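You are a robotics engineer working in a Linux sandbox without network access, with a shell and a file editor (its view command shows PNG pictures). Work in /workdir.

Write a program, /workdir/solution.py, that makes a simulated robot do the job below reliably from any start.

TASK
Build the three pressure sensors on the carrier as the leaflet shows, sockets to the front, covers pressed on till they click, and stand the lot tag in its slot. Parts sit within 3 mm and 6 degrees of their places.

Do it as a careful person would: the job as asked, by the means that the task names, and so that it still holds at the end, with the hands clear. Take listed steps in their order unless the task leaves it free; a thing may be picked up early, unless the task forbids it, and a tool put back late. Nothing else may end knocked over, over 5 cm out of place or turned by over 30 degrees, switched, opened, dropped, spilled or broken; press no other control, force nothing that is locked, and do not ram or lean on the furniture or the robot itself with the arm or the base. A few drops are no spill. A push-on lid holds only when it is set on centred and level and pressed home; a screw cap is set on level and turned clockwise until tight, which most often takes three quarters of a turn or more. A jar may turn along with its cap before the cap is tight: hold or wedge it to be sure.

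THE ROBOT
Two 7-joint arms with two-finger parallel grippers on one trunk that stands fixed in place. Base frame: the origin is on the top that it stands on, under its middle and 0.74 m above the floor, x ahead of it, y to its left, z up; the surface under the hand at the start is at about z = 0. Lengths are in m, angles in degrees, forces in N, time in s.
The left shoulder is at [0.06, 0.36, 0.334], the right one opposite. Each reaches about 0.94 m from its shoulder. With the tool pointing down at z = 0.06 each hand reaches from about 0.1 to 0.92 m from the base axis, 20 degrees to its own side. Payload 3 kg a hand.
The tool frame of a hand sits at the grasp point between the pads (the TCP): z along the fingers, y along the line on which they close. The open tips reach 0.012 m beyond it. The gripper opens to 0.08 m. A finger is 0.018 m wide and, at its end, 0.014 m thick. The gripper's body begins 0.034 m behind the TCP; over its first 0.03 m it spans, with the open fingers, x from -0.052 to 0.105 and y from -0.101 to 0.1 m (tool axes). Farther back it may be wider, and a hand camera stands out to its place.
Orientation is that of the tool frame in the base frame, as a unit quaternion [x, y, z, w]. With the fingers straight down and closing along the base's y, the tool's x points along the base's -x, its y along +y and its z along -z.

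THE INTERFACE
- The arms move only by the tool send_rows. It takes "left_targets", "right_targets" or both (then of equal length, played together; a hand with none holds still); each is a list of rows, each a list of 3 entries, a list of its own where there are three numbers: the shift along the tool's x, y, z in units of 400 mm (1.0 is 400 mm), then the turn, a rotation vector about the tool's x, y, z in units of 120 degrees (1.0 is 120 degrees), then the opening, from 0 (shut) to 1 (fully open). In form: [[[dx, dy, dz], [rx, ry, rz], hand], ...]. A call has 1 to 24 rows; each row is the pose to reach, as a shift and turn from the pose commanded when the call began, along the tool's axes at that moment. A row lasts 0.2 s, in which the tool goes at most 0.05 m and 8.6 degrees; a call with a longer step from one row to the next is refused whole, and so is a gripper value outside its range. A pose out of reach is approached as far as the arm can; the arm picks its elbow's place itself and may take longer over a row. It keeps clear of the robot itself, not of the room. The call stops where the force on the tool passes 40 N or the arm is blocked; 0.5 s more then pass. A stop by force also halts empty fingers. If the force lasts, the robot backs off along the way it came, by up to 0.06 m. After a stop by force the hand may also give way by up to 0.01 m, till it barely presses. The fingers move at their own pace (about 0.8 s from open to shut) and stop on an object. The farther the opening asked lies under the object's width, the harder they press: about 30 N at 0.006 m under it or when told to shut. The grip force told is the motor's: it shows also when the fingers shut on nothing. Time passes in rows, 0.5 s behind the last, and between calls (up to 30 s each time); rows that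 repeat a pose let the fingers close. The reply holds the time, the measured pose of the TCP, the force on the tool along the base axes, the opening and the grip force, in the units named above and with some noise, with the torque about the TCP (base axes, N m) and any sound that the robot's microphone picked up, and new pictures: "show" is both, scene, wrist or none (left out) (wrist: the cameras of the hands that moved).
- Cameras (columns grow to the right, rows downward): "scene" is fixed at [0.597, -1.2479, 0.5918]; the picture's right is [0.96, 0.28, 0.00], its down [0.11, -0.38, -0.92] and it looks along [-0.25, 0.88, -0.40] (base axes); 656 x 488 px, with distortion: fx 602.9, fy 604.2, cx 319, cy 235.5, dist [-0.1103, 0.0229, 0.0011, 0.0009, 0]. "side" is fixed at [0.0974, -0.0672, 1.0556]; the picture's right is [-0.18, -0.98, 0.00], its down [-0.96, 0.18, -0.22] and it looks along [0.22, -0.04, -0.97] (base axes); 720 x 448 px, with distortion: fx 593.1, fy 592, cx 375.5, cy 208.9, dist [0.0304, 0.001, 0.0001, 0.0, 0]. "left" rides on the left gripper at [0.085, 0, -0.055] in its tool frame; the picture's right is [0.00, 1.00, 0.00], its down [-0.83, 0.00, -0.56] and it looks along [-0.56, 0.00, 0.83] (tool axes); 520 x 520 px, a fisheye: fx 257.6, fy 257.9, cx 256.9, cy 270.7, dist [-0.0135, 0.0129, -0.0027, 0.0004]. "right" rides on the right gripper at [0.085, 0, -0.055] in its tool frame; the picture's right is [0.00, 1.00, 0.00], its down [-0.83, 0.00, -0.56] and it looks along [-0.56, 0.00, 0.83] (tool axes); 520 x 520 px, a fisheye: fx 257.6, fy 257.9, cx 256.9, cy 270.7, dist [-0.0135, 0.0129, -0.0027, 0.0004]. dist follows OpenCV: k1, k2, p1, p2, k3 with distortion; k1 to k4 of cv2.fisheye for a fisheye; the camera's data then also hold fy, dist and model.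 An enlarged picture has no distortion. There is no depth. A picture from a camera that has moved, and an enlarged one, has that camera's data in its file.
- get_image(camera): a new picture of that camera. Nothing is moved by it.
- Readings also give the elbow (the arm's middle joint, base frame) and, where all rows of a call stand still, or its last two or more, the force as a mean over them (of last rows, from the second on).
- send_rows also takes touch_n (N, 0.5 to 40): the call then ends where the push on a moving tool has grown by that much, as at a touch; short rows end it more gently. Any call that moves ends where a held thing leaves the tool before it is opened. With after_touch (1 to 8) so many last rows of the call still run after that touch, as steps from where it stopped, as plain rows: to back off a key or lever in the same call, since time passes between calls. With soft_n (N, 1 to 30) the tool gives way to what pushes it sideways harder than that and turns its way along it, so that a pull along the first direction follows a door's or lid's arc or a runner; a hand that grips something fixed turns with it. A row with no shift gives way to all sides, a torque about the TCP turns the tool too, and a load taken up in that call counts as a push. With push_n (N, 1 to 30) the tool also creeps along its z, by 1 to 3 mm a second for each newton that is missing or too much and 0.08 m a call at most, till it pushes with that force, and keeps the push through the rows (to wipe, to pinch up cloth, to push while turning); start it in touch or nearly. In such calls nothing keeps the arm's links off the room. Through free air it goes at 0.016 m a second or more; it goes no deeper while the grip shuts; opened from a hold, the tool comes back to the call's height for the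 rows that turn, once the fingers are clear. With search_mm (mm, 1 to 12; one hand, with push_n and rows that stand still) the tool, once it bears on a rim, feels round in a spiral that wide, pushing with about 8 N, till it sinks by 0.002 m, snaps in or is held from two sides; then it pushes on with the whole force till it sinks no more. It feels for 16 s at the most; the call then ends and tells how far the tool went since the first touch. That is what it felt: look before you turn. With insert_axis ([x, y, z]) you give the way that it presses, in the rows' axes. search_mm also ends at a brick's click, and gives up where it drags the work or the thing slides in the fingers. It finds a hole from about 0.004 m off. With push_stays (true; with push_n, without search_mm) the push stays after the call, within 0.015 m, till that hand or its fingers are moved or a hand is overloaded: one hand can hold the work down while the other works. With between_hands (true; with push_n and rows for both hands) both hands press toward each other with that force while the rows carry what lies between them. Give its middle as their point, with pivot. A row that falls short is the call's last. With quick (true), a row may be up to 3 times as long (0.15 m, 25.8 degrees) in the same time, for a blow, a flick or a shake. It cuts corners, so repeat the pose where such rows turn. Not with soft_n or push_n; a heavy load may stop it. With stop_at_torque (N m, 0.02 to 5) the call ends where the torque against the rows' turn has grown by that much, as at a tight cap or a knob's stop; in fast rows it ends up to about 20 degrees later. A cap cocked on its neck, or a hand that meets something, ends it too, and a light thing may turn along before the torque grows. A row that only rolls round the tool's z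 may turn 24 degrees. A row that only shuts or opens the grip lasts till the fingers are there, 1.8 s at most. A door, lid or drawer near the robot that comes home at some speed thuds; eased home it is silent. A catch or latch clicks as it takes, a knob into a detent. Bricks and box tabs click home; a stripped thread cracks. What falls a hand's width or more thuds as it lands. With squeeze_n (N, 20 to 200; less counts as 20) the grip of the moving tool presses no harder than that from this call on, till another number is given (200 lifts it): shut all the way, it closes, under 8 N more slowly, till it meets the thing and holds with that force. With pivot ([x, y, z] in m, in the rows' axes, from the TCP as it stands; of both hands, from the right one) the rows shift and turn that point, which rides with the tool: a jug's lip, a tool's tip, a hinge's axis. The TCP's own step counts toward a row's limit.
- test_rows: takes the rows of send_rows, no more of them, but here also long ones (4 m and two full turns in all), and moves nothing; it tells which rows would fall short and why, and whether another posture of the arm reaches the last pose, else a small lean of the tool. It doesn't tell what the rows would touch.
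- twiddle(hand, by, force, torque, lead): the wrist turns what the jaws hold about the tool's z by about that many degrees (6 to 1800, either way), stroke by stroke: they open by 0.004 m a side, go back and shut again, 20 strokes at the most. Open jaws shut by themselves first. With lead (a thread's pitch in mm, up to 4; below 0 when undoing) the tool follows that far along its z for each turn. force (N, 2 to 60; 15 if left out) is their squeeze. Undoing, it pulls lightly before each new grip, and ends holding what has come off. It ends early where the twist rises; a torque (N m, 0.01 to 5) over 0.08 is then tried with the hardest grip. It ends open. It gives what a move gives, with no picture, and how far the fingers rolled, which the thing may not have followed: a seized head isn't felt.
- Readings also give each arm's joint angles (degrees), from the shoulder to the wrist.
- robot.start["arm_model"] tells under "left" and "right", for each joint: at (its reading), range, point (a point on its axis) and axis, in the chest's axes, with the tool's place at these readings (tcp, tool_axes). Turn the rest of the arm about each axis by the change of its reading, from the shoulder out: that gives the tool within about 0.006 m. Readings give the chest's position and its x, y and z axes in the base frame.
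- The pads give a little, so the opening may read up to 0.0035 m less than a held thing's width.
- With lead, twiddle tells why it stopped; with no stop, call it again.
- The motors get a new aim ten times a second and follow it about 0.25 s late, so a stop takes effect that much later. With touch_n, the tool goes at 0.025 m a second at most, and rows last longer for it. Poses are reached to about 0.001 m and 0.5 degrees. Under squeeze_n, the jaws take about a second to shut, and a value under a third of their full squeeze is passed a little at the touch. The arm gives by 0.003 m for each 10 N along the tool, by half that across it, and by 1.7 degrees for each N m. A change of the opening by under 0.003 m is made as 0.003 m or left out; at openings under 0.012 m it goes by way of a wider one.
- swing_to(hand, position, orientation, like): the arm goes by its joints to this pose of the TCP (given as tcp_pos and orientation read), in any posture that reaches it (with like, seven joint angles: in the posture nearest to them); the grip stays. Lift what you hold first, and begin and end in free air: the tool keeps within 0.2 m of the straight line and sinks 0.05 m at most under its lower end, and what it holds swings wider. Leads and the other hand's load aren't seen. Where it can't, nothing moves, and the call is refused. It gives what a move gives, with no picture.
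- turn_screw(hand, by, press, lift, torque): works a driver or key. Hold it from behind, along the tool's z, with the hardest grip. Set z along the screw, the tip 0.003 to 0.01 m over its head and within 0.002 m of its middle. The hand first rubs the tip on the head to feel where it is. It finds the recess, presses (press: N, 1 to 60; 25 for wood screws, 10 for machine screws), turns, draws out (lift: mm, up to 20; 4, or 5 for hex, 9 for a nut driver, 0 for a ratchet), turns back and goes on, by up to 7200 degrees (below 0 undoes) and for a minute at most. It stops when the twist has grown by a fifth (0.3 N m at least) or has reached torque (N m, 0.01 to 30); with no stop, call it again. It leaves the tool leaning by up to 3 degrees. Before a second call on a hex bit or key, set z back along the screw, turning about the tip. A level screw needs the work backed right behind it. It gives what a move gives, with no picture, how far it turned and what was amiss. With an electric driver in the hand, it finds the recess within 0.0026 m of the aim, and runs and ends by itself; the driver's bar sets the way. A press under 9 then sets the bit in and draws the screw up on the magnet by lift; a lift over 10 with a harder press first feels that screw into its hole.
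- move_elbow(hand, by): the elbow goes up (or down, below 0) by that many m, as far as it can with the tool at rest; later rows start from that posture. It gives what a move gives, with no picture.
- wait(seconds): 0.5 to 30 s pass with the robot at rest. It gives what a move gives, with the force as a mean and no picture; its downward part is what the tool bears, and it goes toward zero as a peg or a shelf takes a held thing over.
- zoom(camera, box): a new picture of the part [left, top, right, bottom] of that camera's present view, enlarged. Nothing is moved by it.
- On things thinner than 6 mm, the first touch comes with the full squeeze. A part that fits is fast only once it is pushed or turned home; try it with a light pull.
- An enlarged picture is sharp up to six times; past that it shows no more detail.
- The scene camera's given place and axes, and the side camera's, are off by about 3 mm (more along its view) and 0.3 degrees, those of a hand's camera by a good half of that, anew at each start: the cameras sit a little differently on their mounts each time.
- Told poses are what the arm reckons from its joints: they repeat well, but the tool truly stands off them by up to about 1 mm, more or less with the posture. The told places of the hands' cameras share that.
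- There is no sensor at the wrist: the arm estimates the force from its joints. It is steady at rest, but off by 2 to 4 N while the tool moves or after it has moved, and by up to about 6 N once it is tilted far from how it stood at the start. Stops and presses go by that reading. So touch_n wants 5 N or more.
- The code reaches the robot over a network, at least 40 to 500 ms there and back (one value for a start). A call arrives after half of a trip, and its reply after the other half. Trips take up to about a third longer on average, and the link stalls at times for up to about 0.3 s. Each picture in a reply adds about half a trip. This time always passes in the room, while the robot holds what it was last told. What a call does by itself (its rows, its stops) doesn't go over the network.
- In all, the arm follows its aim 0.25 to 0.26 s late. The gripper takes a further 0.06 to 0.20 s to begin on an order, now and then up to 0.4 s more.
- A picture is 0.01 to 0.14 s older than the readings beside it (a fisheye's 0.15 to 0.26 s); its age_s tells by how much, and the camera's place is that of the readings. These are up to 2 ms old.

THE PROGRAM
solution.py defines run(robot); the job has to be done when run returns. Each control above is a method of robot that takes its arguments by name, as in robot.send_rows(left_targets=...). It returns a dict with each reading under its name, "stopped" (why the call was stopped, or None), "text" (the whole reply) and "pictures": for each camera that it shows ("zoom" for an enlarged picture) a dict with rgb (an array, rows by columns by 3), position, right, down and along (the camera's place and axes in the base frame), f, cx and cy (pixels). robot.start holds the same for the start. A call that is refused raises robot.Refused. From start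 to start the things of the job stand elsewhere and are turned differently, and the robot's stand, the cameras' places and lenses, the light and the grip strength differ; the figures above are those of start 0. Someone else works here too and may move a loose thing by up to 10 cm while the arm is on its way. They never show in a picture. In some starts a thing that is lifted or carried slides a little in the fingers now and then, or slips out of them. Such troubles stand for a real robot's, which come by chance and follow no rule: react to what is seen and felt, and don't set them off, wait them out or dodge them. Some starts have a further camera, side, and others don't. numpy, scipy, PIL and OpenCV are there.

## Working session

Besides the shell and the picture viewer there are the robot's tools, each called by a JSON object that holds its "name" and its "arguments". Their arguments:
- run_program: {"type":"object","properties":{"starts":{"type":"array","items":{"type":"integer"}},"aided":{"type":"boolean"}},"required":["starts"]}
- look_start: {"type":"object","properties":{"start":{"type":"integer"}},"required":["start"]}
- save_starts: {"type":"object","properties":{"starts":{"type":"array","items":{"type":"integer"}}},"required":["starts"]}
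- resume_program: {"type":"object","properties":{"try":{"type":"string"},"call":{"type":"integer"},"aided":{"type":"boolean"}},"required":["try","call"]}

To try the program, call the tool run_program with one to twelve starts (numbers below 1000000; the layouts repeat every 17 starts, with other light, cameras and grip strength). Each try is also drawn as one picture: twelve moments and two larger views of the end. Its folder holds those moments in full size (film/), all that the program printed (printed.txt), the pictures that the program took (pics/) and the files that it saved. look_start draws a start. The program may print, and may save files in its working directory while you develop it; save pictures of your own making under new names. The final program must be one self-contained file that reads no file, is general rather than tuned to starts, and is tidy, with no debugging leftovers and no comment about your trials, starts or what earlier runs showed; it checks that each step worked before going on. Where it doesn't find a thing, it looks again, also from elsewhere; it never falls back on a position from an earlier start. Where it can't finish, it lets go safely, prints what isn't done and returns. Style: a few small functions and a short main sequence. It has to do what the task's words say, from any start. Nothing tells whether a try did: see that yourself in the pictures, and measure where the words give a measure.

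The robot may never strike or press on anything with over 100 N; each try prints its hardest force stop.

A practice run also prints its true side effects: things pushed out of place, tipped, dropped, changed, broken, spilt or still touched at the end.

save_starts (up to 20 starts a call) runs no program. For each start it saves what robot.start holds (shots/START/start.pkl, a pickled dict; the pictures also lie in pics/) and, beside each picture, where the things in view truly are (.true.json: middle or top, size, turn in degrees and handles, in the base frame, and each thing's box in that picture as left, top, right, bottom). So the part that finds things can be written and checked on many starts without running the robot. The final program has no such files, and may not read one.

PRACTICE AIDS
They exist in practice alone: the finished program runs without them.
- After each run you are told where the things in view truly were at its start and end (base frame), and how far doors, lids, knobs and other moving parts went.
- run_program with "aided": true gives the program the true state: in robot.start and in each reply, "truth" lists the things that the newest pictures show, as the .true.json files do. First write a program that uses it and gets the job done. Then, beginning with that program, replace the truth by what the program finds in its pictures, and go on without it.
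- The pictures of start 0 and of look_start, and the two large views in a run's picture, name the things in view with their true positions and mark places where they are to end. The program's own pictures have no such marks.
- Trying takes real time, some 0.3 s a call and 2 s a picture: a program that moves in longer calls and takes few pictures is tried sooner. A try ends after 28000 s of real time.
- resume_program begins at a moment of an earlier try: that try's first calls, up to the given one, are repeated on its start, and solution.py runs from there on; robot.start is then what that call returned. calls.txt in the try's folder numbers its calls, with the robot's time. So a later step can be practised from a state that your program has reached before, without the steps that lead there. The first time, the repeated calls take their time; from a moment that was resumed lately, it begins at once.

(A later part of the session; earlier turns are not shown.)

```bash
cd /workdir; ls /tmp/new32.done /tmp/R32_new4.json; wc -l dev/p[1-5]_*.py; cat dev/p5_plan.py
```

```text
  202 dev/p1_shapes.py
  172 dev/p2_vision.py
  148 dev/p3_hand.py
  440 dev/p4_job.py
  502 dev/p5_plan.py
 1464 total


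# ---------------------------------------------------------------- planning

CARRY_HEIGHT = 56
LEANS = np.arange(-50, 81.0)


@dataclass
class Grip:
    tool: np.ndarray  # in the part's frame, as the part lies
    load: np.ndarray  # the part in the tool's frame, once the fingers have shut
    width: float
    direct: bool  # whether the part can be set in with it


def hover(shape, T):
    return raised(T, CARRY_HEIGHT - shape.lowest(T))


def way_in(shape, T, tool):
    """The poses by which the hand comes to a part at T: from above, and at last along its fingers."""
    near, heights = tool @ pose(z=-18), carry(T, shape.corners)[:, 2]
    height = max(tool[2, 3] + CARRY_HEIGHT - heights.min(), heights.max() + 25, near[2, 3])
    return raised(near, height - near[2, 3]), near, tool


def is_free(tool, opening, things, bench):
    for shape, T in hand_shapes(tool, opening) + [(CAMERAS, tool)]:
        if (shape.lowest(T) < (0.3 if shape is FINGER else 2) or bench.off_middle(carry(T, shape.corners)).max() > 645
                or any(meet(shape, T, other, place, 8 if other is LEAFLET else 0.5) for other, place in things)):
            return False
    return tool[0, 2] < 0.45


def landings(shape, load):
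    """For each lean of the hand: how far from upright, and how roughly, the part would come to rest."""
    ups = np.stack([np.sin(np.radians(LEANS)), 0 * LEANS, -np.cos(np.radians(LEANS))], 1)
    foot, tips, palm = ((ups @ corners.T).min(1) for corners in
                        (carry(load, shape.corners), FINGER.corners, np.vstack([PALM.corners, CAMERAS.corners])))
    drop, ups = np.maximum(0, foot - np.minimum(tips - 0.4, palm - 2.5)), ups @ load[:3, :3]
    axis = abs(ups / (shape.size - 1.2)).argmax(1)
    share = ups[np.arange(len(ups)), axis]
    rest = np.where(axis < 2, 90, np.where(share > 0, 0, 180))
    rough = 0.5 * np.degrees(np.arccos(np.minimum(1, abs(share)))) + 3 * drop
    rough *= np.where(rest, 1, 8 if shape is TAG else 1)
    return np.where(drop < 4, rest + rough + 0.1 * abs(LEANS), 999), drop


def direct_grips(part):
    hand, kind = part.hand, part.kind
    turns = sorted((pose(yaw=turn) for turn in kind.turns),
                   key=lambda turn: sum(norm(turn_between(part.pose @ turn, T)) for T in (part.goal, pose())))
    grips = [Grip(turn @ G, inv(G), kind.width, True) for G, turn in product(kind.grips, turns)]
    rooms = [min(ROOMY, round(hand.room(part.pose @ g.tool)), round(hand.room(part.goal @ inv(g.load)))) for g in grips]
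    return [grip for grip, room in ranked(zip(grips, rooms)) if room >= CRAMPED]


def pad_places(points, slope, floor):
    """Places for the pads on a face, whose points are given in the tool's axes, and how poor a hold each gives."""
    for x in np.linspace(points[:, 0].min() - 4.5, points[:, 0].max() + 4.5, 13):
        under = points[abs(points[:, 0] - x) < 8.5]
        if len(under):
            deepest = min(under[:, 2].min() + 17, (floor - slope[0] * x + 9 * abs(slope[0])) / slope[2])
            for tips in deepest - np.array([0, 1.5, 3, 5, 8]):
                touched = under[under[:, 2] < tips - 0.3]
                if len(touched) and norm(np.ptp(touched, axis=0)) > 1.9:
                    weakness = 60 / min(15, norm(np.ptp(touched, axis=0))) + 25 / (0.5 + tips - touched[:, 2].min())
                    yield np.array([x, 0, tips - 12]), touched.mean(0), weakness


def other_grips(part):
    """All the grips with which the part might be moved to a better place or set upright, the handiest first."""
    shape, hand, grips = part.shape, part.hand, []
    floor = max(0, shape.lowest(part.pose)) + (0.5 if shape is TAG else 1.2)
    leans = [*range(-50, 81, 5), 47.5] if shape in (CELL, TAG) else range(-50, 81, 10)
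    pinches = shape.pinches(range(0, 90, 10) if shape is CELL else [0])
    for (middle, axis, width, points), sign in product(pinches, (1, -1)):
        middle, axis = carry(part.pose, middle), sign * part.pose[:3, :3] @ axis
        yaw, slant = np.degrees([np.arctan2(-axis[0], axis[1]), np.arcsin(axis[2].clip(-1, 1))])
        for roll in np.linspace(slant, 0, 1 + round(abs(slant) / 10)):
            level = pose(*middle, yaw, 0, roll)
            T = about(middle, rotation(axis, level[:3, 1])) @ part.pose
            for lean in leans if abs(roll) < 45 and abs(slant - roll) < 35 else ():
                frame = level @ pose(pitch=lean) @ DOWN
                sink = abs(frame[2, 1]) * (width / 2 + 18)
                face = carry(inv(frame) @ T, points)
                for place, touch, weakness in pad_places(face, frame[2, :3], floor + sink - middle[2]):
                    tool = frame @ pose(*place)
                    if hand.room(tool) >= CRAMPED:
                        lever = norm(carry(frame, touch) - part.middle)
                        cost = (landings(shape, inv(tool) @ T)[0].min() + weakness + 0.3 * lever + 0.15 * abs(lean)
                                + 0.2 * abs(roll) + 0.6 * abs(slant - roll) + 0.05 * abs(yaw)
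                                + 0.4 * max(0, ROOMY - hand.room(tool)))
                        grips.append((Grip(inv(part.pose) @ tool, inv(tool) @ T, width, False), -cost))
    return [grip for grip, _ in ranked(grips)]


def grips_in_housing(cell, bench):
    """A cell that has fallen into a housing is pinched lengthwise, between the posts, however it lies."""
    for housing in (t for t in bench.parts if t.kind is HOUSINGS and t.done):
        corners = carry(inv(housing.pose) @ cell.pose, CELL.corners)
        x, y, z = corners.mean(0)
        if abs(x) < 15 and abs(y) < 15:
            for up, back, side in product((-2, 0.5, 3), (0, 1.5, 3), (y, y / 2, 0)):
                tool = housing.pose @ pose(y=side) @ held(z + up, x - back * np.sign(x), 90)
                yield Grip(inv(cell.pose) @ tool, inv(tool) @ cell.pose, np.ptp(corners[:, 0]), False)


def first_in_reach(hand, options, spare):
    """The first of the (choice, way) pairs whose way the hand can go. Ways much like a failed one are passed over."""
    def alike(A, B):
        return is_near(A, B, 50, 12) and hand.room(A) < hand.room(B) + 8

    failed = []
    for choice, way in options:
        if not any(len(way) == len(other) and all(map(alike, way, other)) for other in failed):
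            if hand.reaches(way, spare):
                return choice
            failed.append(way)
            if len(failed) > 30:
                break


def free_grips(part, grips, bench):
    hand, shape, things = part.hand, part.shape, bench.around(part)
    for grip in grips:
        above, near, tool = way_in(shape, part.pose, part.pose @ grip.tool)
        if (sum(is_near(tool, tried, 8, 15) for tried in part.tried) > 1
                or not is_free(tool, grip.width + 3, things + [(shape, tool @ grip.load)], bench)):
            continue
        openings = [opening for opening in np.minimum(80, grip.width + np.array([7, 12, 20, 26]))
                    if all(is_free(T, opening, things + [(shape, part.pose)], bench) for T in (tool, near, above))]
        if openings:
            way = [*route(hand.pose, above), tool, above]
            if grip.direct:
                way += [*route(above, hover(shape, part.goal) @ inv(grip.load)), part.goal @ inv(grip.load)]
            yield (grip, openings[-2:][0]), way


def off_seat(part, bench):
    """How far the part lies beside the nearest seat for its kind."""
    seats = [carry(t.goal, t.shape.middle) for t in bench.parts if t.kind is part.kind and t.host.done]
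    return min(((part.middle - seat) * (1, 1, 0) for seat in seats), key=norm)


def choose_grip(part, bench):
    """A grip that is free and in reach, and the opening for it. A cell next to its seat is better slid home."""
    def first(grips, spare):
        return first_in_reach(part.hand, free_grips(part, grips, bench), spare)

    choice = first(direct_grips(part), 6)
    if part.kind is CELLS:
        if norm(off_seat(part, bench)) < 15 and tilt(part.pose) < 45 and len(part.tried) < 6:
            return choice
        choice = choice or first(grips_in_housing(part, bench), 3)
    return choice or first(other_grips(part), 3)


def free_slides(part, bench):
    """Where the shut fingers could start, and how far go, to slide the part into its seat or into the open."""
    hand, shape, things = part.hand, part.shape, bench.around(part)
    top, foot = np.append(part.middle[:2], carry(part.pose, shape.corners)[:, 2].max()), BASES[hand.side]

    def openness(shift):
        T = pose(*shift) @ part.pose
        clear = sum(not meet(shape, T, *thing, margin) for thing in things for margin in (-2, 5, 15, 25))
        return clear + 0.2 * min(170, norm((top + shift)[:2] - foot))

    off, heading = off_seat(part, bench), np.degrees(np.arctan2(*(top[:2] - foot)[::-1]))
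    tools = [held(0, yaw=yaw) for yaw in (90, 0, 45, -45)]
    if norm(off) < 25:
        shifts = [-1.1 * off]
        tools += [pose(-back * np.sign(off[0]), -off[1]) @ tools[0] for back in (0, 4, 8)]
    else:
        shifts = sorted(circle(30, 0, n=12), key=openness)[:-5:-1]
        tools += [pose(yaw=heading + yaw) @ held(0, x, lean=lean)
                  for lean, x in ((30, -2), (45, 2), (50, 6), (55, 9), (59, 10))
                  for yaw in (0, 15, -15, 30, -30, 45, -45)]
    for shift, tool in product(shifts, tools):
        start, end = (pose(*top + way) @ tool for way in (0, shift))
        if all(hand.room(T) > CRAMPED and is_free(raised(T, -1), 0, things, bench) for T in (start, end)):
            yield (start, shift), [*route(hand.pose, raised(start, 60)), start, end]


def leaves_room(part, T, upright, bench):
    """Whether the part, left at T, could be gripped again: for setting in, or with a leaning hand to stand it up."""
    hand, things, spot = part.hand, bench.around(part), carry(T, part.shape.middle) * (1, 1, 0)
    if upright:
        return all(is_free(pose(*spot) @ grip, 80, things, bench) for grip in (held(2), part.kind.grips[0]))
    top, x = np.degrees(np.arctan2(T[1, 2], T[0, 2])), part.shape.size[2] / 2 - 4
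    tools = [pose(*spot, top) @ held(1, x, lean=50), pose(*spot, top + 180) @ held(1, -x, lean=-25)]
    return any(tool[1, 1] > -0.3 and hand.room(tool) > CRAMPED + 25 and is_free(tool, 75, things, bench)
               for tool in tools)


def free_places(part, bench):
    """Poses on the bare table in which the part could be left, upright if possible and easy to grip again."""
    hand, shape, things = part.hand, part.shape, bench.around(part)
    room = int((shape.size.max() + 50) / CELL_SIZE)
    bare = (cv2.blur(np.float32(bench.bare), (room, room)) > 0.97) & bench.workspace
    handy = (abs(TABLE_GRID[..., 0] - 340) < 160) & (bench.off_middle(TABLE_GRID) < 500)
    spots = TABLE_GRID[::5, ::5][(bare & handy)[::5, ::5]]
    spots = spots[norm(spots[:, :2] - BASES[hand.side], axis=1) > ROOMY]
    costs, drops = landings(shape, hand.load)
    places = []
    for k, yaw in product({costs.argmin(), *costs[::10].argsort()[:4] * 10}, range(-150, 151, 15)):
        T = pose(yaw=yaw, pitch=LEANS[k]) @ DOWN @ hand.load
        T = pose(*-carry(T, shape.middle)[:2], drops[k] - shape.lowest(T)) @ T
        heading = min(norm(turn_between(T @ pose(yaw=turn), pose())) for turn in part.kind.turns[::6] or [0])
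        awkward = 0.3 * heading if costs[k] < 90 else 20 * abs(T[1, 2]) + 8 * T[0, 2]
        wrists = spots[:, :2] + wrist(T @ inv(hand.load))
        cost = costs[k] + awkward + 0.1 * abs(yaw) + 0.1 * norm(spots - hand.pose[:3, 3], axis=1)
        roomy = norm(wrists - BASES[hand.side], axis=1) > ROOMY
        places += [((spot, T, costs[k] < 90), -c) for spot, c in zip(spots[roomy], cost[roomy])]
    for (spot, T, upright), _ in ranked(places):
        T = pose(*spot) @ T
        tool, above = T @ inv(hand.load), hover(shape, T) @ inv(hand.load)
        if (not any(meet(shape, T, *thing, 25) for thing in things) and is_free(tool, hand.span + 7, things, bench)
                and leaves_room(part, T, upright, bench)):
            yield T, [*route(hand.pose, above), tool, tool @ pose(z=-18)]


# ---------------------------------------------------------------- handling


def slide(part, bench):
    """Slides the part a little way with the finger tips."""
    hand = part.hand
    choice = first_in_reach(hand, free_slides(part, bench), 1)
    if not choice:
        return False
    (start, shift), hand.opening = choice, 0
    part.tried += (start,)
    hand.travel(raised(start, 60))
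    if hand.feel_to(raised(start, 6)) and not hand.feel_to(raised(start, -8), step=1):
        pressed = raised(hand.pose, -1.5)
        hand.move(pressed, pose(*shift) @ pressed, step=2, touch_n=14)
        part.pose = pose(*shift) @ part.pose
    return True


def pull_holder(part, bench):
    """Draws the holder out by its pocket, once only, if the part lies on it too near the arm's foot."""
    holder, hand = bench.holder, bench.holder.hand
    riders = [t for t in bench.loose if meet(t.shape, t.pose, HOLDER, holder.pose, 3)]
    away, tool = part.middle[:2] - BASES[hand.side], holder.pose @ held(8.5, 90, lean=10)
    shift = pose(*35 * unit(away))
    if (holder.tried or part not in riders or hand is not part.hand or norm(away) > 160
            or meet(HOLDER, shift @ holder.pose, CARRIER, bench.carrier.pose, 3)
            or not is_free(tool, 76, bench.around(part), bench)):
        return False
    holder.tried, hand.opening = (tool,), 76
    hand.travel(raised(tool, 70))
    if hand.feel_to(tool):
        hand.set_fingers(0)
    if abs(hand.width - 58) < 4:
        before = hand.pose
        hand.move(shift @ before, step=4, touch_n=20)
        for thing in riders + [holder]:
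            thing.pose = pose(*hand.pose[:2, 3] - before[:2, 3]) @ thing.pose
    hand.set_fingers(76)
    return True


def move_neighbour(part, bench):
    """Moves a loose part away, if that one keeps the hand from gripping."""
    def distance(thing):
        return norm(thing.middle - part.middle)

    neighbours = [t for t in bench.loose if t is not part and t.hand is part.hand and distance(t) < 140]
    for neighbour in sorted(neighbours, key=distance)[:4]:
        place, neighbour.pose = neighbour.pose, None
        helps = choose_grip(part, bench)
        neighbour.pose = place
        if helps and choose_grip(neighbour, bench):
            take(neighbour, bench)
            set_down(neighbour, bench)
            return True
    return False


def make_room(part, bench):
    """Does something about a part that can't be gripped. Out of this hand's reach, it is left to the other."""
    helped = pull_holder(part, bench) or move_neighbour(part, bench) or slide(part, bench)
    if not helped and not 160 < norm(part.middle[:2] - BASES[part.hand.side]) < 750:
        part.hand = bench.other(part.hand)


def come_over(part, bench):
    """Brings the open hand over the part and measures it from there. Gives the grip."""
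    hand = part.hand
    if hand.twisted:
        hand.swing(bench.lookout(hand, part.pose[1, 3]))
    for attempt in range(4):
        choice = choose_grip(part, bench)
        if not choice:
            make_room(part, bench)
            break
        grip, hand.opening = choice
        above = way_in(part.shape, part.pose, part.pose @ grip.tool)[0]
        if attempt and is_near(above, hand.pose, 12, 10):
            return grip
        hand.travel(above)
        sight(part, bench)
        above, _, tool = way_in(part.shape, part.pose, part.pose @ grip.tool)
        if is_near(above, hand.pose, 12, 10) and is_free(tool, hand.opening, bench.around(part), bench):
            return grip
    raise Trouble("there was no room to grip it")


def take(part, bench):
    """Picks the part up, and tells whether it can be set in with this grip."""
    hand, grip = part.hand, come_over(part, bench)
    opening, (above, near, tool) = hand.opening, way_in(part.shape, part.pose, part.pose @ grip.tool)
    part.tried += (tool,)
    hand.move(above, raised(above, -5))
    hand.feel_to(near, tool)
    if not is_near(hand.pose, tool, 2.7, 3):
        part.tried += (tool,)
        raise Trouble("the hand met something on its way down")
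    hand.set_fingers(0)
    if part.kind is CELLS and not grip.direct:
        grip.width = np.clip(hand.width + 2, 8.5, 20)
    if not hand.spans(grip.width):
        hand.set_fingers(max(opening, hand.width + 4))
        hand.move(near, above)
        raise Trouble("the fingers missed it")
    hand.part, hand.span, hand.load = part, grip.width, inv(hand.pose) @ tool @ grip.load
    hand.load[1, 3] = grip.load[1, 3]
    lift(hand)
    return grip.direct


def lift(hand):
    shape, T = hand.part.shape, hand.pose @ hand.load
    hand.rise_to(hand.pose[2, 3] + max(10, CARRY_HEIGHT - shape.lowest(T)))


def lower(part, goal, entry, feel_round=False):
    """Lowers the part by touch, and tells how far above the goal it stopped."""
    hand = part.hand
    tool = goal @ inv(hand.load)
    hand.move(hover(part.shape, goal) @ inv(hand.load))
    if hand.feel_to(raised(tool, entry + 4)):
        hand.feel_to(raised(tool, -3), step=1)
    if feel_round and hand.pose[2, 3] > tool[2, 3] + 2.5:
        hand.feel_round()
    return hand.pose[2, 3] - tool[2, 3]


def release(hand):
    part, hand.part = hand.part, None
    part.proof = Thing.proof
    hand.set_fingers(hand.span + 7)
    hand.move(*way_in(part.shape, part.pose, hand.pose)[1::-1])


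def set_down(part, bench):
    """Leaves the part on the bare table."""
    hand = part.hand
    for _ in range(3):
        goal = first_in_reach(hand, free_places(part, bench), 6)
        if goal is None:
            hand.swing(bench.lookout(hand, hand.pose[1, 3]))
            continue
        above = hover(part.shape, goal) @ inv(hand.load)
        tipping = abs(hand.pose[2, 2] - above[2, 2]) + norm(hand.pose[2, :2] - above[2, :2])
        swing = min(1, tipping) * part.shape.size.max() / 2
        hand.rise_to(hand.pose[2, 3] + swing)
        hand.travel(raised(above, swing))
        if lower(part, goal, 4) < 9:
            release(hand)
            T = laid_flat(part.shape, part.pose)
            part.pose = raised(T, -part.shape.lowest(T))
            return
        bench.bare &= norm(TABLE_GRID - goal[:3, 3], axis=2) > 40
        lift(hand)
    raise Trouble("there is no room to set it down")


def set_in(part, bench):
    hand = part.hand
    for _ in range(3):
        hand.travel(hover(part.shape, part.goal) @ inv(hand.load))
        view = hand.look_at(raised(part.goal, 20)[:3, 3])
        sight_load(view, part)
        if not sight_host(view, part, part.pose, bench):
            part.host.done = part.host is bench.carrier
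            raise Trouble(f"the {part.host.name} is not where it was")
        if lower(part, part.goal, part.kind.entry, feel_round=True) < 2.5:
            return release(hand)
        lift(hand)
    raise Trouble("it does not go into its seat")


def press(cover):
    """Presses on the cover's middle with the shut fingers till it clicks."""
    hand, top = cover.hand, cover.goal @ held(10)
    hand.travel(raised(top, 30))
    hand.set_fingers(0)
    if hand.feel_to(raised(top, 5)):
        hand.feel_to(raised(top, -4), step=1.5)
    for _ in range(8):
        if hand.clicked or hand.force[2] > 31:
            break
        hand.move(raised(hand.pose, -2), step=1)
    hand.move(raised(top, 50))
    if not hand.clicked:
        raise Trouble("it did not click")


def clear(hand, bench):
    """Empties the hand and raises it off the things."""
    if hand.part:
        lift(hand)
        set_down(hand.part, bench)
    hand.rise_to(100)
    hand.set_fingers(80)


def fell_home(part, bench):
    """Whether a part that was last seen at its seat lies in it."""
    if part.pose is None or norm(part.pose[:2, 3] - part.goal[:2, 3]) > 25:
        return False
    hand, above = part.hand, hover(part.shape, part.goal)
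    hand.rise_to(100)
    hand.travel(above @ max(part.kind.grips, key=lambda grip: min(ROOMY, round(hand.room(above @ grip)))))
    return is_seated(part, bench)


def find_again(part, bench):
    """Finds a part that is lost, and tells whether it lies in its seat."""
    if fell_home(part, bench):
        return True
    search(part, bench)
    return fell_home(part, bench)


def put_in(part, bench, lost):
    """One go at getting the part into its seat."""
    part.hand.clicked = False
    for _ in range(4):
        if lost and find_again(part, bench):
            break
        if take(part, bench):
            set_in(part, bench)
            if not is_seated(part, bench):
                raise Trouble("it is not in its seat")
            break
        set_down(part, bench)
        lost = tilt(part.pose) > 8
    else:
        raise Trouble("it still can't be gripped for setting in")
    if part.kind is COVERS:
        press(part)


def mount(part, bench, lost=False):
    """Gets the part into its seat, and begins anew after each thing that goes wrong."""
    troubles = []
    while len(troubles) < 10 and troubles.count(UNSEEN) < 3:
        try:
            for hand in bench.hands:
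                if troubles and not hand.parked:
                    clear(hand, bench)
            if not part.host.done:
                mount(part.host, bench, lost=True)
            bench.park(bench.other(part.hand))
            put_in(part, bench, lost or bool(troubles) or part.pose is None)
            part.done = True
            return
        except (Trouble, part.hand.robot.Refused) as trouble:
            troubles.append(str(trouble))
            print(f"{part.name}: {trouble}")
    raise Trouble(f"the {part.name} could not be put in")


def withdraw(hand, bench):
    """Lets go of what the hand holds and takes it out of the way."""
    with suppress(Trouble):
        if not hand.parked:
            clear(hand, bench)
    with suppress(Trouble):
        if hand.part:
            hand.feel_to(raised(hand.pose, -hand.pose[2, 3]))
            release(hand)
    with suppress(Trouble):
        bench.park(hand)


def run(robot):
    bench = Bench(Hand(robot, "left"), Hand(robot, "right"))
    try:
        survey(bench)
        for part in bench.parts:
            mount(part, bench)
    except (Trouble, robot.Refused) as trouble:
        print(trouble)
        print("Not done:", ", ".join(part.name for part in bench.parts if not part.done))
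    for hand in bench.hands:
        withdraw(hand, bench)ls: cannot access '/tmp/new32.done': No such file or directory
ls: cannot access '/tmp/R32_new4.json': No such file or directory
```

```bash
cd /workdir; cat dev/p4_job.py
```

```text
# ---------------------------------------------------------------- the things


def held(tips, x=0, yaw=0, lean=0):
    """The tool's pose in a part's frame, with the finger tips this high above the part's foot."""
    return pose(x, 0, tips + 12 * np.cos(np.radians(lean)) + 9 * np.sin(np.radians(abs(lean))), yaw, lean) @ DOWN


@dataclass(eq=False)
class Kind:
    shape: Shape
    painted: float = 1  # the least share of it that shows its paint
    crisp: float = 1  # the least share of its outline that shows when it is in its seat
    width: float = 0  # between the fingers, as it is set in
    entry: float = 0  # how high above its seat it may first touch something
    grips: tuple = ()  # those with which it can be set in, the best first
    places: tuple = ()  # in the holder
    turns: tuple = (0,)  # those about z that leave it the same
    shade: float = 1  # how bright it looks, for its paint


@dataclass(eq=False)
class Thing:
    name: str
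    kind: Kind
    paint: str = None
    hand: Hand = None
    host: "Thing" = None
    seat: np.ndarray = None  # in the host's frame
    pose: np.ndarray = None  # where it was last seen
    done: bool = False
    proof: float = 0.55  # how like it the picture from close by has to look
    tried: tuple = ()  # the tool's poses at which it was gripped
    found: tuple = ()  # where searches have put it

    @property
    def shape(self):
        return self.kind.shape

    @property
    def middle(self):
        return carry(self.pose, self.shape.middle)

    @property
    def goal(self):
        return self.host.pose @ self.seat


HOUSINGS = Kind(HOUSING, painted=0.65, crisp=0.65, width=48, entry=7, shade=0.55,
                grips=[held(11), *(held(10, 21, lean=lean) for lean in (15, 25, 35, 45))])
CELLS = Kind(CELL, painted=0.4, crisp=0.42, width=18, entry=4, turns=range(-180, 180, 5),
             grips=[held(4.2, yaw=90)], places=[pose(-58, y, 6) for y in (70, 0, -70)])
BOARDS = Kind(BOARD, painted=0.45, crisp=0.5, width=14, entry=15,
              grips=[held(4.5, yaw=90), held(4.5, yaw=-90)], places=[pose(23, y, 13) for y in (74, 0, -74)])
COVERS = Kind(COVER, painted=0.85, crisp=0.62, width=54.6, entry=7,
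              grips=[held(2), held(2, -12), held(2, -24), held(2, -24, lean=-10),
                     held(1.5, 15, lean=20), held(1.5, 15, lean=35)])
TAGS = Kind(TAG, painted=0.4, crisp=0.75, width=50, entry=10, turns=(0, 180),
            grips=[held(26, lean=lean) for lean in (0, 15, 25)], places=[pose(90, 0, 6)])


class Bench:
    """What is known of the table. The parts are listed in the order of the leaflet's steps."""

    def __init__(self, left, right):
        self.hands = left, right
        self.carrier = Thing("carrier", Kind(CARRIER), "orange", left, pose=pose(), done=True)
        self.holder = Thing("holder", Kind(HOLDER), "white", right)
        self.leaflet = Thing("leaflet", Kind(LEAFLET))
        housings = [Thing(f"{paint} housing", HOUSINGS, paint, left, self.carrier, pose(0, y, PLATE))
                    for paint, y in zip(("white", "black", "blue"), NESTS)]
        cells = [Thing(f"cell of the {h.name}", CELLS, "brass", right, h, pose(z=3.5)) for h in housings]
        boards = [Thing(f"{paint} board", BOARDS, paint, right, h, pose(z=13))
                  for paint, h in zip(("red", "green", "yellow"), housings)]
        covers = [Thing(f"{h.paint} cover", COVERS, h.paint, left, h, pose(z=22.4)) for h in housings]
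        tag = Thing("lot tag", TAGS, "yellow", right, self.carrier, pose(0, SLOT, PLATE, 90))
        self.parts = [*housings[::-1], *cells, *boards, *covers, tag]
        self.bare = np.zeros(TABLE_GRID.shape[:2], bool)

    @property
    def loose(self):
        return [part for part in self.parts if part.pose is not None and not part.done]

    def around(self, thing):
        things = self.carrier, self.holder, self.leaflet, *self.parts
        return [(t.shape, t.pose) for t in things if t.pose is not None and t is not thing]

    def off_middle(self, points):
        """How far to the side of the table's middle the points lie. The carrier stands in that middle."""
        return abs(points[..., 1] - self.carrier.pose[1, 3])

    @property
    def workspace(self):
        off_feet = norm(abs(TABLE_GRID[..., :2]) - BASES["left"], axis=2) > 100
        return off_feet & (abs(TABLE_GRID[..., 0] - 360) < 320) & (self.off_middle(TABLE_GRID) < 590)

    def lookout(self, hand, y, height=250, lean=10):
        """The hand's place for looking down at y: over the table, and clear of where the other hand is parked."""
        middle = self.carrier.pose[1, 3] * hand.outward
        y = np.clip(y * hand.outward, max(middle - 440, -480) + 220, middle + 440) * hand.outward
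        return pose(406 - 210 * np.sin(np.radians(lean)), y, height, pitch=lean) @ DOWN

    def park(self, hand):
        if not (hand.parked or hand.swing(self.lookout(hand, 480 * hand.outward, HIGH))):
            raise Trouble(f"the {hand.side} hand can't get out of the way")
        hand.parked = True

    def other(self, hand):
        return self.hands[hand is self.hands[0]]


# ---------------------------------------------------------------- finding

SURE = 0.42  # an outline that fits better than this is taken for the thing
UNSEEN = "it is nowhere to be seen"


def look_from(hand, y, bench):
    bench.park(bench.other(hand))
    hand.swing(bench.lookout(hand, y))
    view = hand.look()
    bench.bare |= view.painted(TABLE_GRID, "table")
    return view


def locate(plate, places, bench):
    """Finds the carrier or the holder, looking from one place after the other, and gives the view that shows it."""
    for y in places:
        view = look_from(plate.hand, y, bench)
        for spot in patches(view.painted(TABLE_GRID + 10 * UP, plate.paint) & bench.workspace, 250)[:4]:
            poses = [pose(*spot, yaw) for yaw in range(-48, 49, 2)]
            T, quality = hunt(view, plate.shape, poses, grid(70, 3.5), 3.5, (10, 10, 1, 0.1, 0.1, 5))
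            if quality > 0.48:
                plate.pose = raised(T, -T[2, 3])
                return view
    raise Trouble(f"the {plate.name} is nowhere to be seen")


def find_leaflet(views):
    def explained(T):
        return sum(len(view.outline(LEAFLET, T)[0]) * fit([view], LEAFLET, T, [1] * 6)[1] for view in views)

    trials = [hunt(view, LEAFLET, [pose(x, y, 0, yaw) for x in (470, 545) for yaw in range(-12, 13, 3)],
                   grid(40, 5), 5, (20, 20, 1, 0.1, 0.1, 5))[0] for view in views for y in range(-300, 301, 75)]
    return max(trials, key=explained)


def lookalikes(part, bench):
    """The known things whose paint could be taken for the part's."""
    paints = (part.paint, "yellow") if part.kind is CELLS else (part.paint,)
    return [t for t in bench.parts if t.paint in paints and t is not part and t.pose is not None]


def tinted(view, part, bench, points):
    """Which of the points show the part's paint, other than on a thing that is known."""
    known = [(t.shape, t.pose) for t in lookalikes(part, bench)]
    return view.without(known, points, view.painted(points, part.paint, part.kind.shade))


def spots_like(view, part, bench):
    """Where the part's paint shows. A cell on the table shows little of it, so any speck of its size comes first."""
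    lift, size = (5 + part.shape.middle[2]) * UP, np.median(part.shape.size)
    points = TABLE_GRID + lift
    spots = patches(tinted(view, part, bench, points) & bench.workspace, size)
    if part.kind is CELLS:
        covered = view.shows(points) & ~view.painted(points, "table") & bench.workspace
        specks = patches(view.without(bench.around(part) + view.screens, points, covered), size, 0.35)
        spots = np.vstack([specks, spots])
    return spots + lift


def cell_share(view, cell, T, share, bench):
    """How well the colours agree with a cell. On the table, its brass shows only where it mirrors the ceiling."""
    middle, rim = carry(T, CELL.middle), circle(1, 0, n=24)
    points = carry(T, np.vstack([9 * rim + CELL.middle, 7.6 * rim + 8.5 * UP, 5 * rim]))
    normals, sight = np.vstack([rim, 0 * rim + UP, 0 * rim - UP]) @ T[:3, :3].T, unit(view.eye - middle)
    bright = points[(normals @ sight > 0.25) & (2 * normals @ sight * normals[:, 2] > sight[2] + 0.1)]
    share = max(share, min(1, 2 * tinted(view, cell, bench, bright).mean()) if len(bright) else 0.5)
    if any(t.shape.hides(t.pose, 2 * middle[None] - view.eye, view.eye)[0] for t in lookalikes(cell, bench)):
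        share /= 2
    if sight @ T[:3, 2] > 0.35:
        return share * min(1, 1.2 - view.painted(carry(T, circle(3.5, 8.5)), cell.paint).mean())
    return share * max(0, 1 - 3 * tinted(view, cell, bench, middle + circle(15, 0)).mean())


def paint_share(view, part, T, bench):
    """From 0 to 1: how well the colours in sight agree with the pose."""
    points = carry(T, part.shape.skin)
    for shape, place in bench.around(part):
        points = points[~shape.hides(place, points, view.eye)]
    if not len(points):
        return 0
    share = min(1, view.painted(points, part.paint, part.kind.shade).mean() / part.kind.painted)
    return cell_share(view, part, T, share, bench) if part.kind is CELLS else share


def likeness(view, part, T, quality, bench):
    loose = [(t.shape, t.pose) for t in bench.loose if t is not part]
    in_sight = len(view.outline(part.shape, T, loose)[0]) / len(part.shape.outline(T, view.eye))
    return quality * paint_share(view, part, T, bench) * min(1, in_sight / 0.7)


def find_on_table(view, part, bench):
    """The best place for the upright part on the table, and how like the part that looks."""
    shape, findings = part.shape, []
    for spot in spots_like(view, part, bench)[:6]:
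        poses = [pose(*spot[:2], 0, yaw) for yaw in range(-88, 89, 8)]
        T, quality = hunt(view, shape, poses, grid(16, 2), 2, (10, 10, 0.1, 0.1, 0.1, 8))
        if not any(meet(shape, T, *other, -4) for other in bench.around(part)):
            findings.append((T, likeness(view, part, T, quality, bench)))
    return best(findings)


def find_in_holder(view, part, bench):
    """The free place in the holder that shows most of the part's paint, and how much."""
    places = [bench.holder.pose @ place for place in part.kind.places]
    free = [T for T in places if not any(t.pose is not None and is_near(t.pose, T, 1, 1) for t in bench.parts)]
    return best((T, paint_share(view, part, T, bench)) for T in free)


def survey(bench):
    """Looks over the whole table and notes where everything lies."""
    left, right = bench.hands
    locate(bench.carrier, (0, 200, -200), bench)
    calibrate(right, bench)
    calibrate(left, bench)
    views = [look_from(left, 0, bench), look_from(left, 350, bench), locate(bench.holder, (-370, -200, -500), bench)]
    bench.leaflet.pose = find_leaflet(views)
    for part in bench.parts:
        if part.kind.places:
            T, sureness = find_in_holder(views[2], part, bench)
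        else:
            T, sureness = best(find_on_table(view, part, bench) for view in views[:2])
        part.pose = T if sureness > (0.25 if part.kind is CELLS else SURE) else None
    for part in bench.parts:
        if part.pose is None:
            with suppress(Trouble):
                search(part, bench)


def calibrate(hand, bench):
    """Finds how far the camera is off its given place, by looking at the carrier from two sides."""
    carrier, rows, seen, slack = bench.carrier, [], [], (5, 5, 5, 0.05, 0.05, 2)
    bench.park(bench.other(hand))
    for yaw in (0, -90 * hand.outward):
        hand.travel(carrier.pose @ pose(z=80, yaw=yaw) @ DOWN)
        T, quality = hunt(hand.look(), CARRIER, [carrier.pose], grid(8, 2), 2, slack, bench.around(carrier))
        if quality < SURE:
            raise Trouble("the carrier is not where it was seen")
        rows.append(np.hstack([np.eye(3)[:, :2], -hand.pose[:3, :3]]))
        seen.append(T[:3, 3])
    solution = np.linalg.lstsq(np.vstack(rows), np.hstack(seen), rcond=None)[0]
    hand.camera_error = hand.camera_error + solution[2:]
    carrier.pose = pose(*np.append(solution[:2], 0) - T[:3, 3]) @ T


def face_up(T):
    axis = abs(T[2, :3]).argmax()
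    return axis, np.sign(T[2, axis])


def laid_flat(shape, T):
    axis, sign = face_up(T)
    up = UP - T[2, 2] * T[:3, 2] if shape is CELL and axis < 2 else sign * T[:3, axis]
    return about(carry(T, shape.middle), rotation(up, UP)) @ T


def is_flat(shape, T):
    return is_near(T, laid_flat(shape, T), 9, 1)


def print_up(views, T):
    """The tag's outline is the same either way up; its print lies in its upper half."""
    flipped, word = T @ about(TAG.middle, (180, 0, 0)), grid(3.5, 0.5)[:, [2, 0, 1]] * (1, 3, 1) + (0, 0, 31.5)
    if tilt(T) < 35 or tilt(T) > 145:
        return min(T, flipped, key=tilt)
    return max(T, flipped, key=lambda U: sum(view.colours(carry(U, word))[:, 0].std() for view in views))


def could_lie(shape, T, others):
    """Whether it would rest on something, and not be inside anything."""
    core = carry(T, circle(4, CELL.middle[2]))
    if shape is CELL and any(other.gaps(carry(inv(place), core)).min() < 1 for other, place in others):
        return False
    stands = shape.lowest(T) < 3 and (shape is BOARD or is_flat(shape, T) or shape is TAG and tilt(T) < 8)
    rests = stands or any(meet(shape, T, *other, 3.5) for other in others)
    return rests and not any(meet(shape, T, *other, -2.5) for other in others)


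def merit(views, part, T, bench):
    """How much of the pictures a pose explains, and whether the part could lie like that."""
    shape, others, seen = part.shape, bench.around(part), 0
    if any(t.kind is part.kind and norm(t.middle - carry(T, shape.middle)) < 6.5 for t in lookalikes(part, bench)):
        return 0
    for view in views:
        U, quality = fit([view], shape, T, (1, 1, 0.01, 0.01, 0.01, 0.5), others, 1.5)
        rays = view.outline(shape, U, others)[0] - view.eye
        length = (norm(np.cross(rays[:, 0], rays[:, 1]), axis=1) / norm(rays[:, 0], axis=1)).sum()
        agrees = np.exp(-(norm(U[:3, 3] - T[:3, 3]) / 3.5) ** 2)
        seen += length / (4 * np.sort(shape.size)[1:].sum()) * (quality - 0.3) * agrees
    share = np.mean([paint_share(view, part, T, bench) for view in views])
    return seen * share * (1 if could_lie(shape, T, others) else 0.25)


def settled(views, part, T, tipping, bench):
    """The pose near T that fits both views, and its merit."""
    shape, others, reach = part.shape, bench.around(part), 1.5 if part.kind is CELLS else 4
    T, _ = fit(views[:1], shape, T, (10, 10, 3, tipping, tipping, 15), reach=reach)
    nearer = unit(views[0].eye - carry(T, shape.middle))
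    T, _ = shifted(views[1], shape, T, np.outer(np.arange(min(-15, -shape.lowest(T) / nearer[2] - 4), 40), nearer), 1)
    T, _ = fit(views, shape, T, (10, 10, 10, tipping, tipping, 15), others, reach)
    if shape.lowest(T) < 3:
        T, _ = fit(views, shape, raised(T, -shape.lowest(T)), (3, 3, 0.01, tipping / 5, tipping / 5, 3), others)
    return T, merit(views, part, T, bench) * (1.25 if is_flat(shape, T) else 0.9)


def recognise(views, part, spot, bench):
    """The part's pose near the spot, however it lies, from two enlarged views."""
    shape = part.shape
    poses = guesses(views[0], shape, spot, lambda points: tinted(views[0], part, bench, points))
    poses = [T for k, T in enumerate(poses) if k < 10 or sum(face_up(U) == face_up(T) for U in poses[:k]) < 3]
    poses += [T @ about(shape.middle, turn) for T in poses[:3] for turn in 180 * np.eye(3)]
    findings = ranked(settled(views, part, T, 15, bench) for T in poses)
    poses = [laid_flat(shape, T) for T in poses + [T for T, _ in findings[:3]]]
    if shape is CELL:
        poses += [pose(*carry(poses[-3], CELL.middle), yaw, 90) @ pose(*-CELL.middle) for yaw in range(0, 360, 20)]
    findings += [settled(views, part, T, 0.01, bench) for T in poses]
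    poses = [best(findings)[0] @ pose(yaw=turn) for turn in (0, 180)]
    T, worth = best(findings + [settled(views, part, T, tipping, bench) for T in poses for tipping in (15, 0.01)])
    if shape is BOARD and part.pose is not None:
        T = min(T, T @ pose(yaw=180), key=lambda U: norm(turn_between(U, part.pose)))
    if shape is CELL:
        T = T @ pose(yaw=np.degrees(np.arctan2(T[0, 1], T[0, 0])))
    return print_up(views, T) if shape is TAG else T, worth


def examine(part, spot, bench):
    """Looks at the spot from two sides."""
    hand, views = part.hand, []
    y = bench.lookout(hand, spot[1] + 90 * hand.outward)[1, 3]
    y = bench.lookout(hand, y - 180 * hand.outward)[1, 3]
    for side in (0, 180):
        hand.travel(bench.lookout(hand, y + side * hand.outward, lean=np.clip((370 - spot[0]) / 6, 10, 35)))
        views.append(hand.look_at(spot, 90))
    for thing in bench.loose + [bench.holder]:
        if thing is not part and norm(thing.middle - spot) < 60 + thing.shape.size.max() / 2:
            T, quality = fit(views, thing.shape, thing.pose, (3, 3, 0.1, 0.1, 0.1, 2), bench.around(thing), 4)
            thing.pose = T if quality > 0.55 else thing.pose
    return recognise(views[::-1], part, spot, bench)


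def likely_spots(part, bench):
    """Where the part may be: near where it was last seen, then all over the table. Looks round as far as is needed."""
    hand = part.hand
    last = [] if part.pose is None else [np.append(part.middle[:2], carry(part.goal, part.shape.middle)[2])]
    for y in [spot[1] for spot in last] + [y * hand.outward for y in (150, 450, -200)]:
        spots = list(spots_like(look_from(hand, y, bench), part, bench))
        near = [spot for spot in spots[:12] if last and norm(spot - last[0]) < 70]
        yield from near[:2] + last + spots[:6] + [t.middle for t in lookalikes(part, bench) if t.kind is not CELLS]


def search(part, bench):
    """Examines one spot after the other. A doubtful find counts for less where it has come to nothing before."""
    seen, findings = [], []
    for spot in likely_spots(part, bench):
        if all(norm(spot - other) > 22 for other in seen):
            seen.append(spot)
            T, worth = examine(part, spot, bench)
            in_vain = sum(norm(carry(T, part.shape.middle) - other) < 20 for other in part.found)
            findings.append((T, worth if worth > 0.4 else worth * 0.8 ** min(2, in_vain)))
            if findings[-1][1] > (0.2 if part.kind is CELLS else 0.42):
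                break
    T, worth = best(findings)
    if worth < 0.15:
        raise Trouble(UNSEEN)
    found_twice = worth > 0.4 and part.pose is not None and norm(carry(T, part.shape.middle) - part.middle) < 4
    part.pose, part.proof = T, 0 if found_twice else 0.33
    part.found += (part.middle,)


def sight(part, bench):
    """Measures the part anew from close by."""
    view, upright = part.hand.look(), abs(part.pose[2, 2])
    spin = 0.01 if part.kind is CELLS and upright > 0.7 else 8
    tipping = 0.01 if is_flat(part.shape, part.pose) and not (part.kind is TAGS and upright > 0.7) else 2
    poses = [about(part.middle, yaw * UP) @ part.pose for yaw in (-spin, 0, spin)]
    slack = (10, 10, 0.2, tipping, tipping, spin)
    T, quality = hunt(view, part.shape, poses, grid(12, 2), 2, slack, bench.around(part))
    alike = likeness(view, part, T, quality, bench) / (0.7 if part.kind is CELLS else 1)
    if alike < part.proof:
        raise Trouble("it is not where it was seen")
    if alike > 0.33:
        part.pose = T


def sight_host(view, part, T, bench):
    """Measures anew where the part is to go, with the part at T. Tells whether its host is still there."""
    host = part.host
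    others = [(part.shape, T)] + [other for other in bench.around(host) if other[1] is not part.pose]
    if len(view.outline(host.shape, host.pose, others)[0]) < 12:
        return True
    found, quality = fit([view], host.shape, host.pose, (3, 3, 1, 0.05, 0.05, 1), others, 1.8)
    if quality > 0.35:
        host.pose = found
    return quality > 0.35


def sight_load(view, part):
    """Measures how the part lies between the fingers, where it may have slid."""
    hand, findings = part.hand, []
    along_sight = (hand.pose @ pose(pitch=-50))[:3, :3]
    slack = (3, 1, 0.1, 0.1, 1, 0.1) if part.kind is CELLS else (5, 1, 5, 0.5, 8, 0.5)
    for x, z, pitch in sorted(product(range(-9, 10, 3), range(-9, 10, 3), (-16, -8, 0, 8, 16)), key=norm):
        T = hand.pose @ pose(x, 0, z, pitch=pitch) @ hand.load
        findings.append(fit([view], part.shape, T, slack, axes=along_sight))
        if findings[-1][1] > 0.7 or findings[0][1] > 0.6:
            break
    T, quality = best(findings)
    if quality < 0.55:
        raise Trouble("it can't be made out between the fingers")
    part.pose, hand.load = T, inv(hand.pose) @ T


def is_seated(part, bench):
    """Whether a close look shows the part down in its seat, the right way round."""
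    view = part.hand.look_at(carry(part.goal, part.shape.middle))
    sight_host(view, part, part.goal, bench)
    others, slack = bench.around(part), (2, 2, 0.1, 2, 2, 0.1) if part.kind is CELLS else (2, 2, 2, 2, 2, 2)
    poses = [pose(*shift) @ part.goal for shift in grid(1.2, 1.2)]
    T, quality = hunt(view, part.shape, poses, np.zeros((1, 3)), 1.2, slack, others)
    forwards, backwards = (fit([view], part.shape, T @ pose(yaw=turn), [0.3] * 6, others, 1)[1] for turn in (0, 180))
    rimless = part.kind is CELLS and view.painted(carry(T, circle(7.3, 8.5)), part.paint).mean() < 0.6
    unlike = quality < part.kind.crisp or paint_share(view, part, T, bench) < 0.4 or rimless
    astray = not is_near(T, part.goal, 2.2, 4) or T[2, 3] > part.goal[2, 3] + 1.7
    if unlike or astray or backwards > forwards + 0.03:
        return False
    part.pose = T
    return True
```

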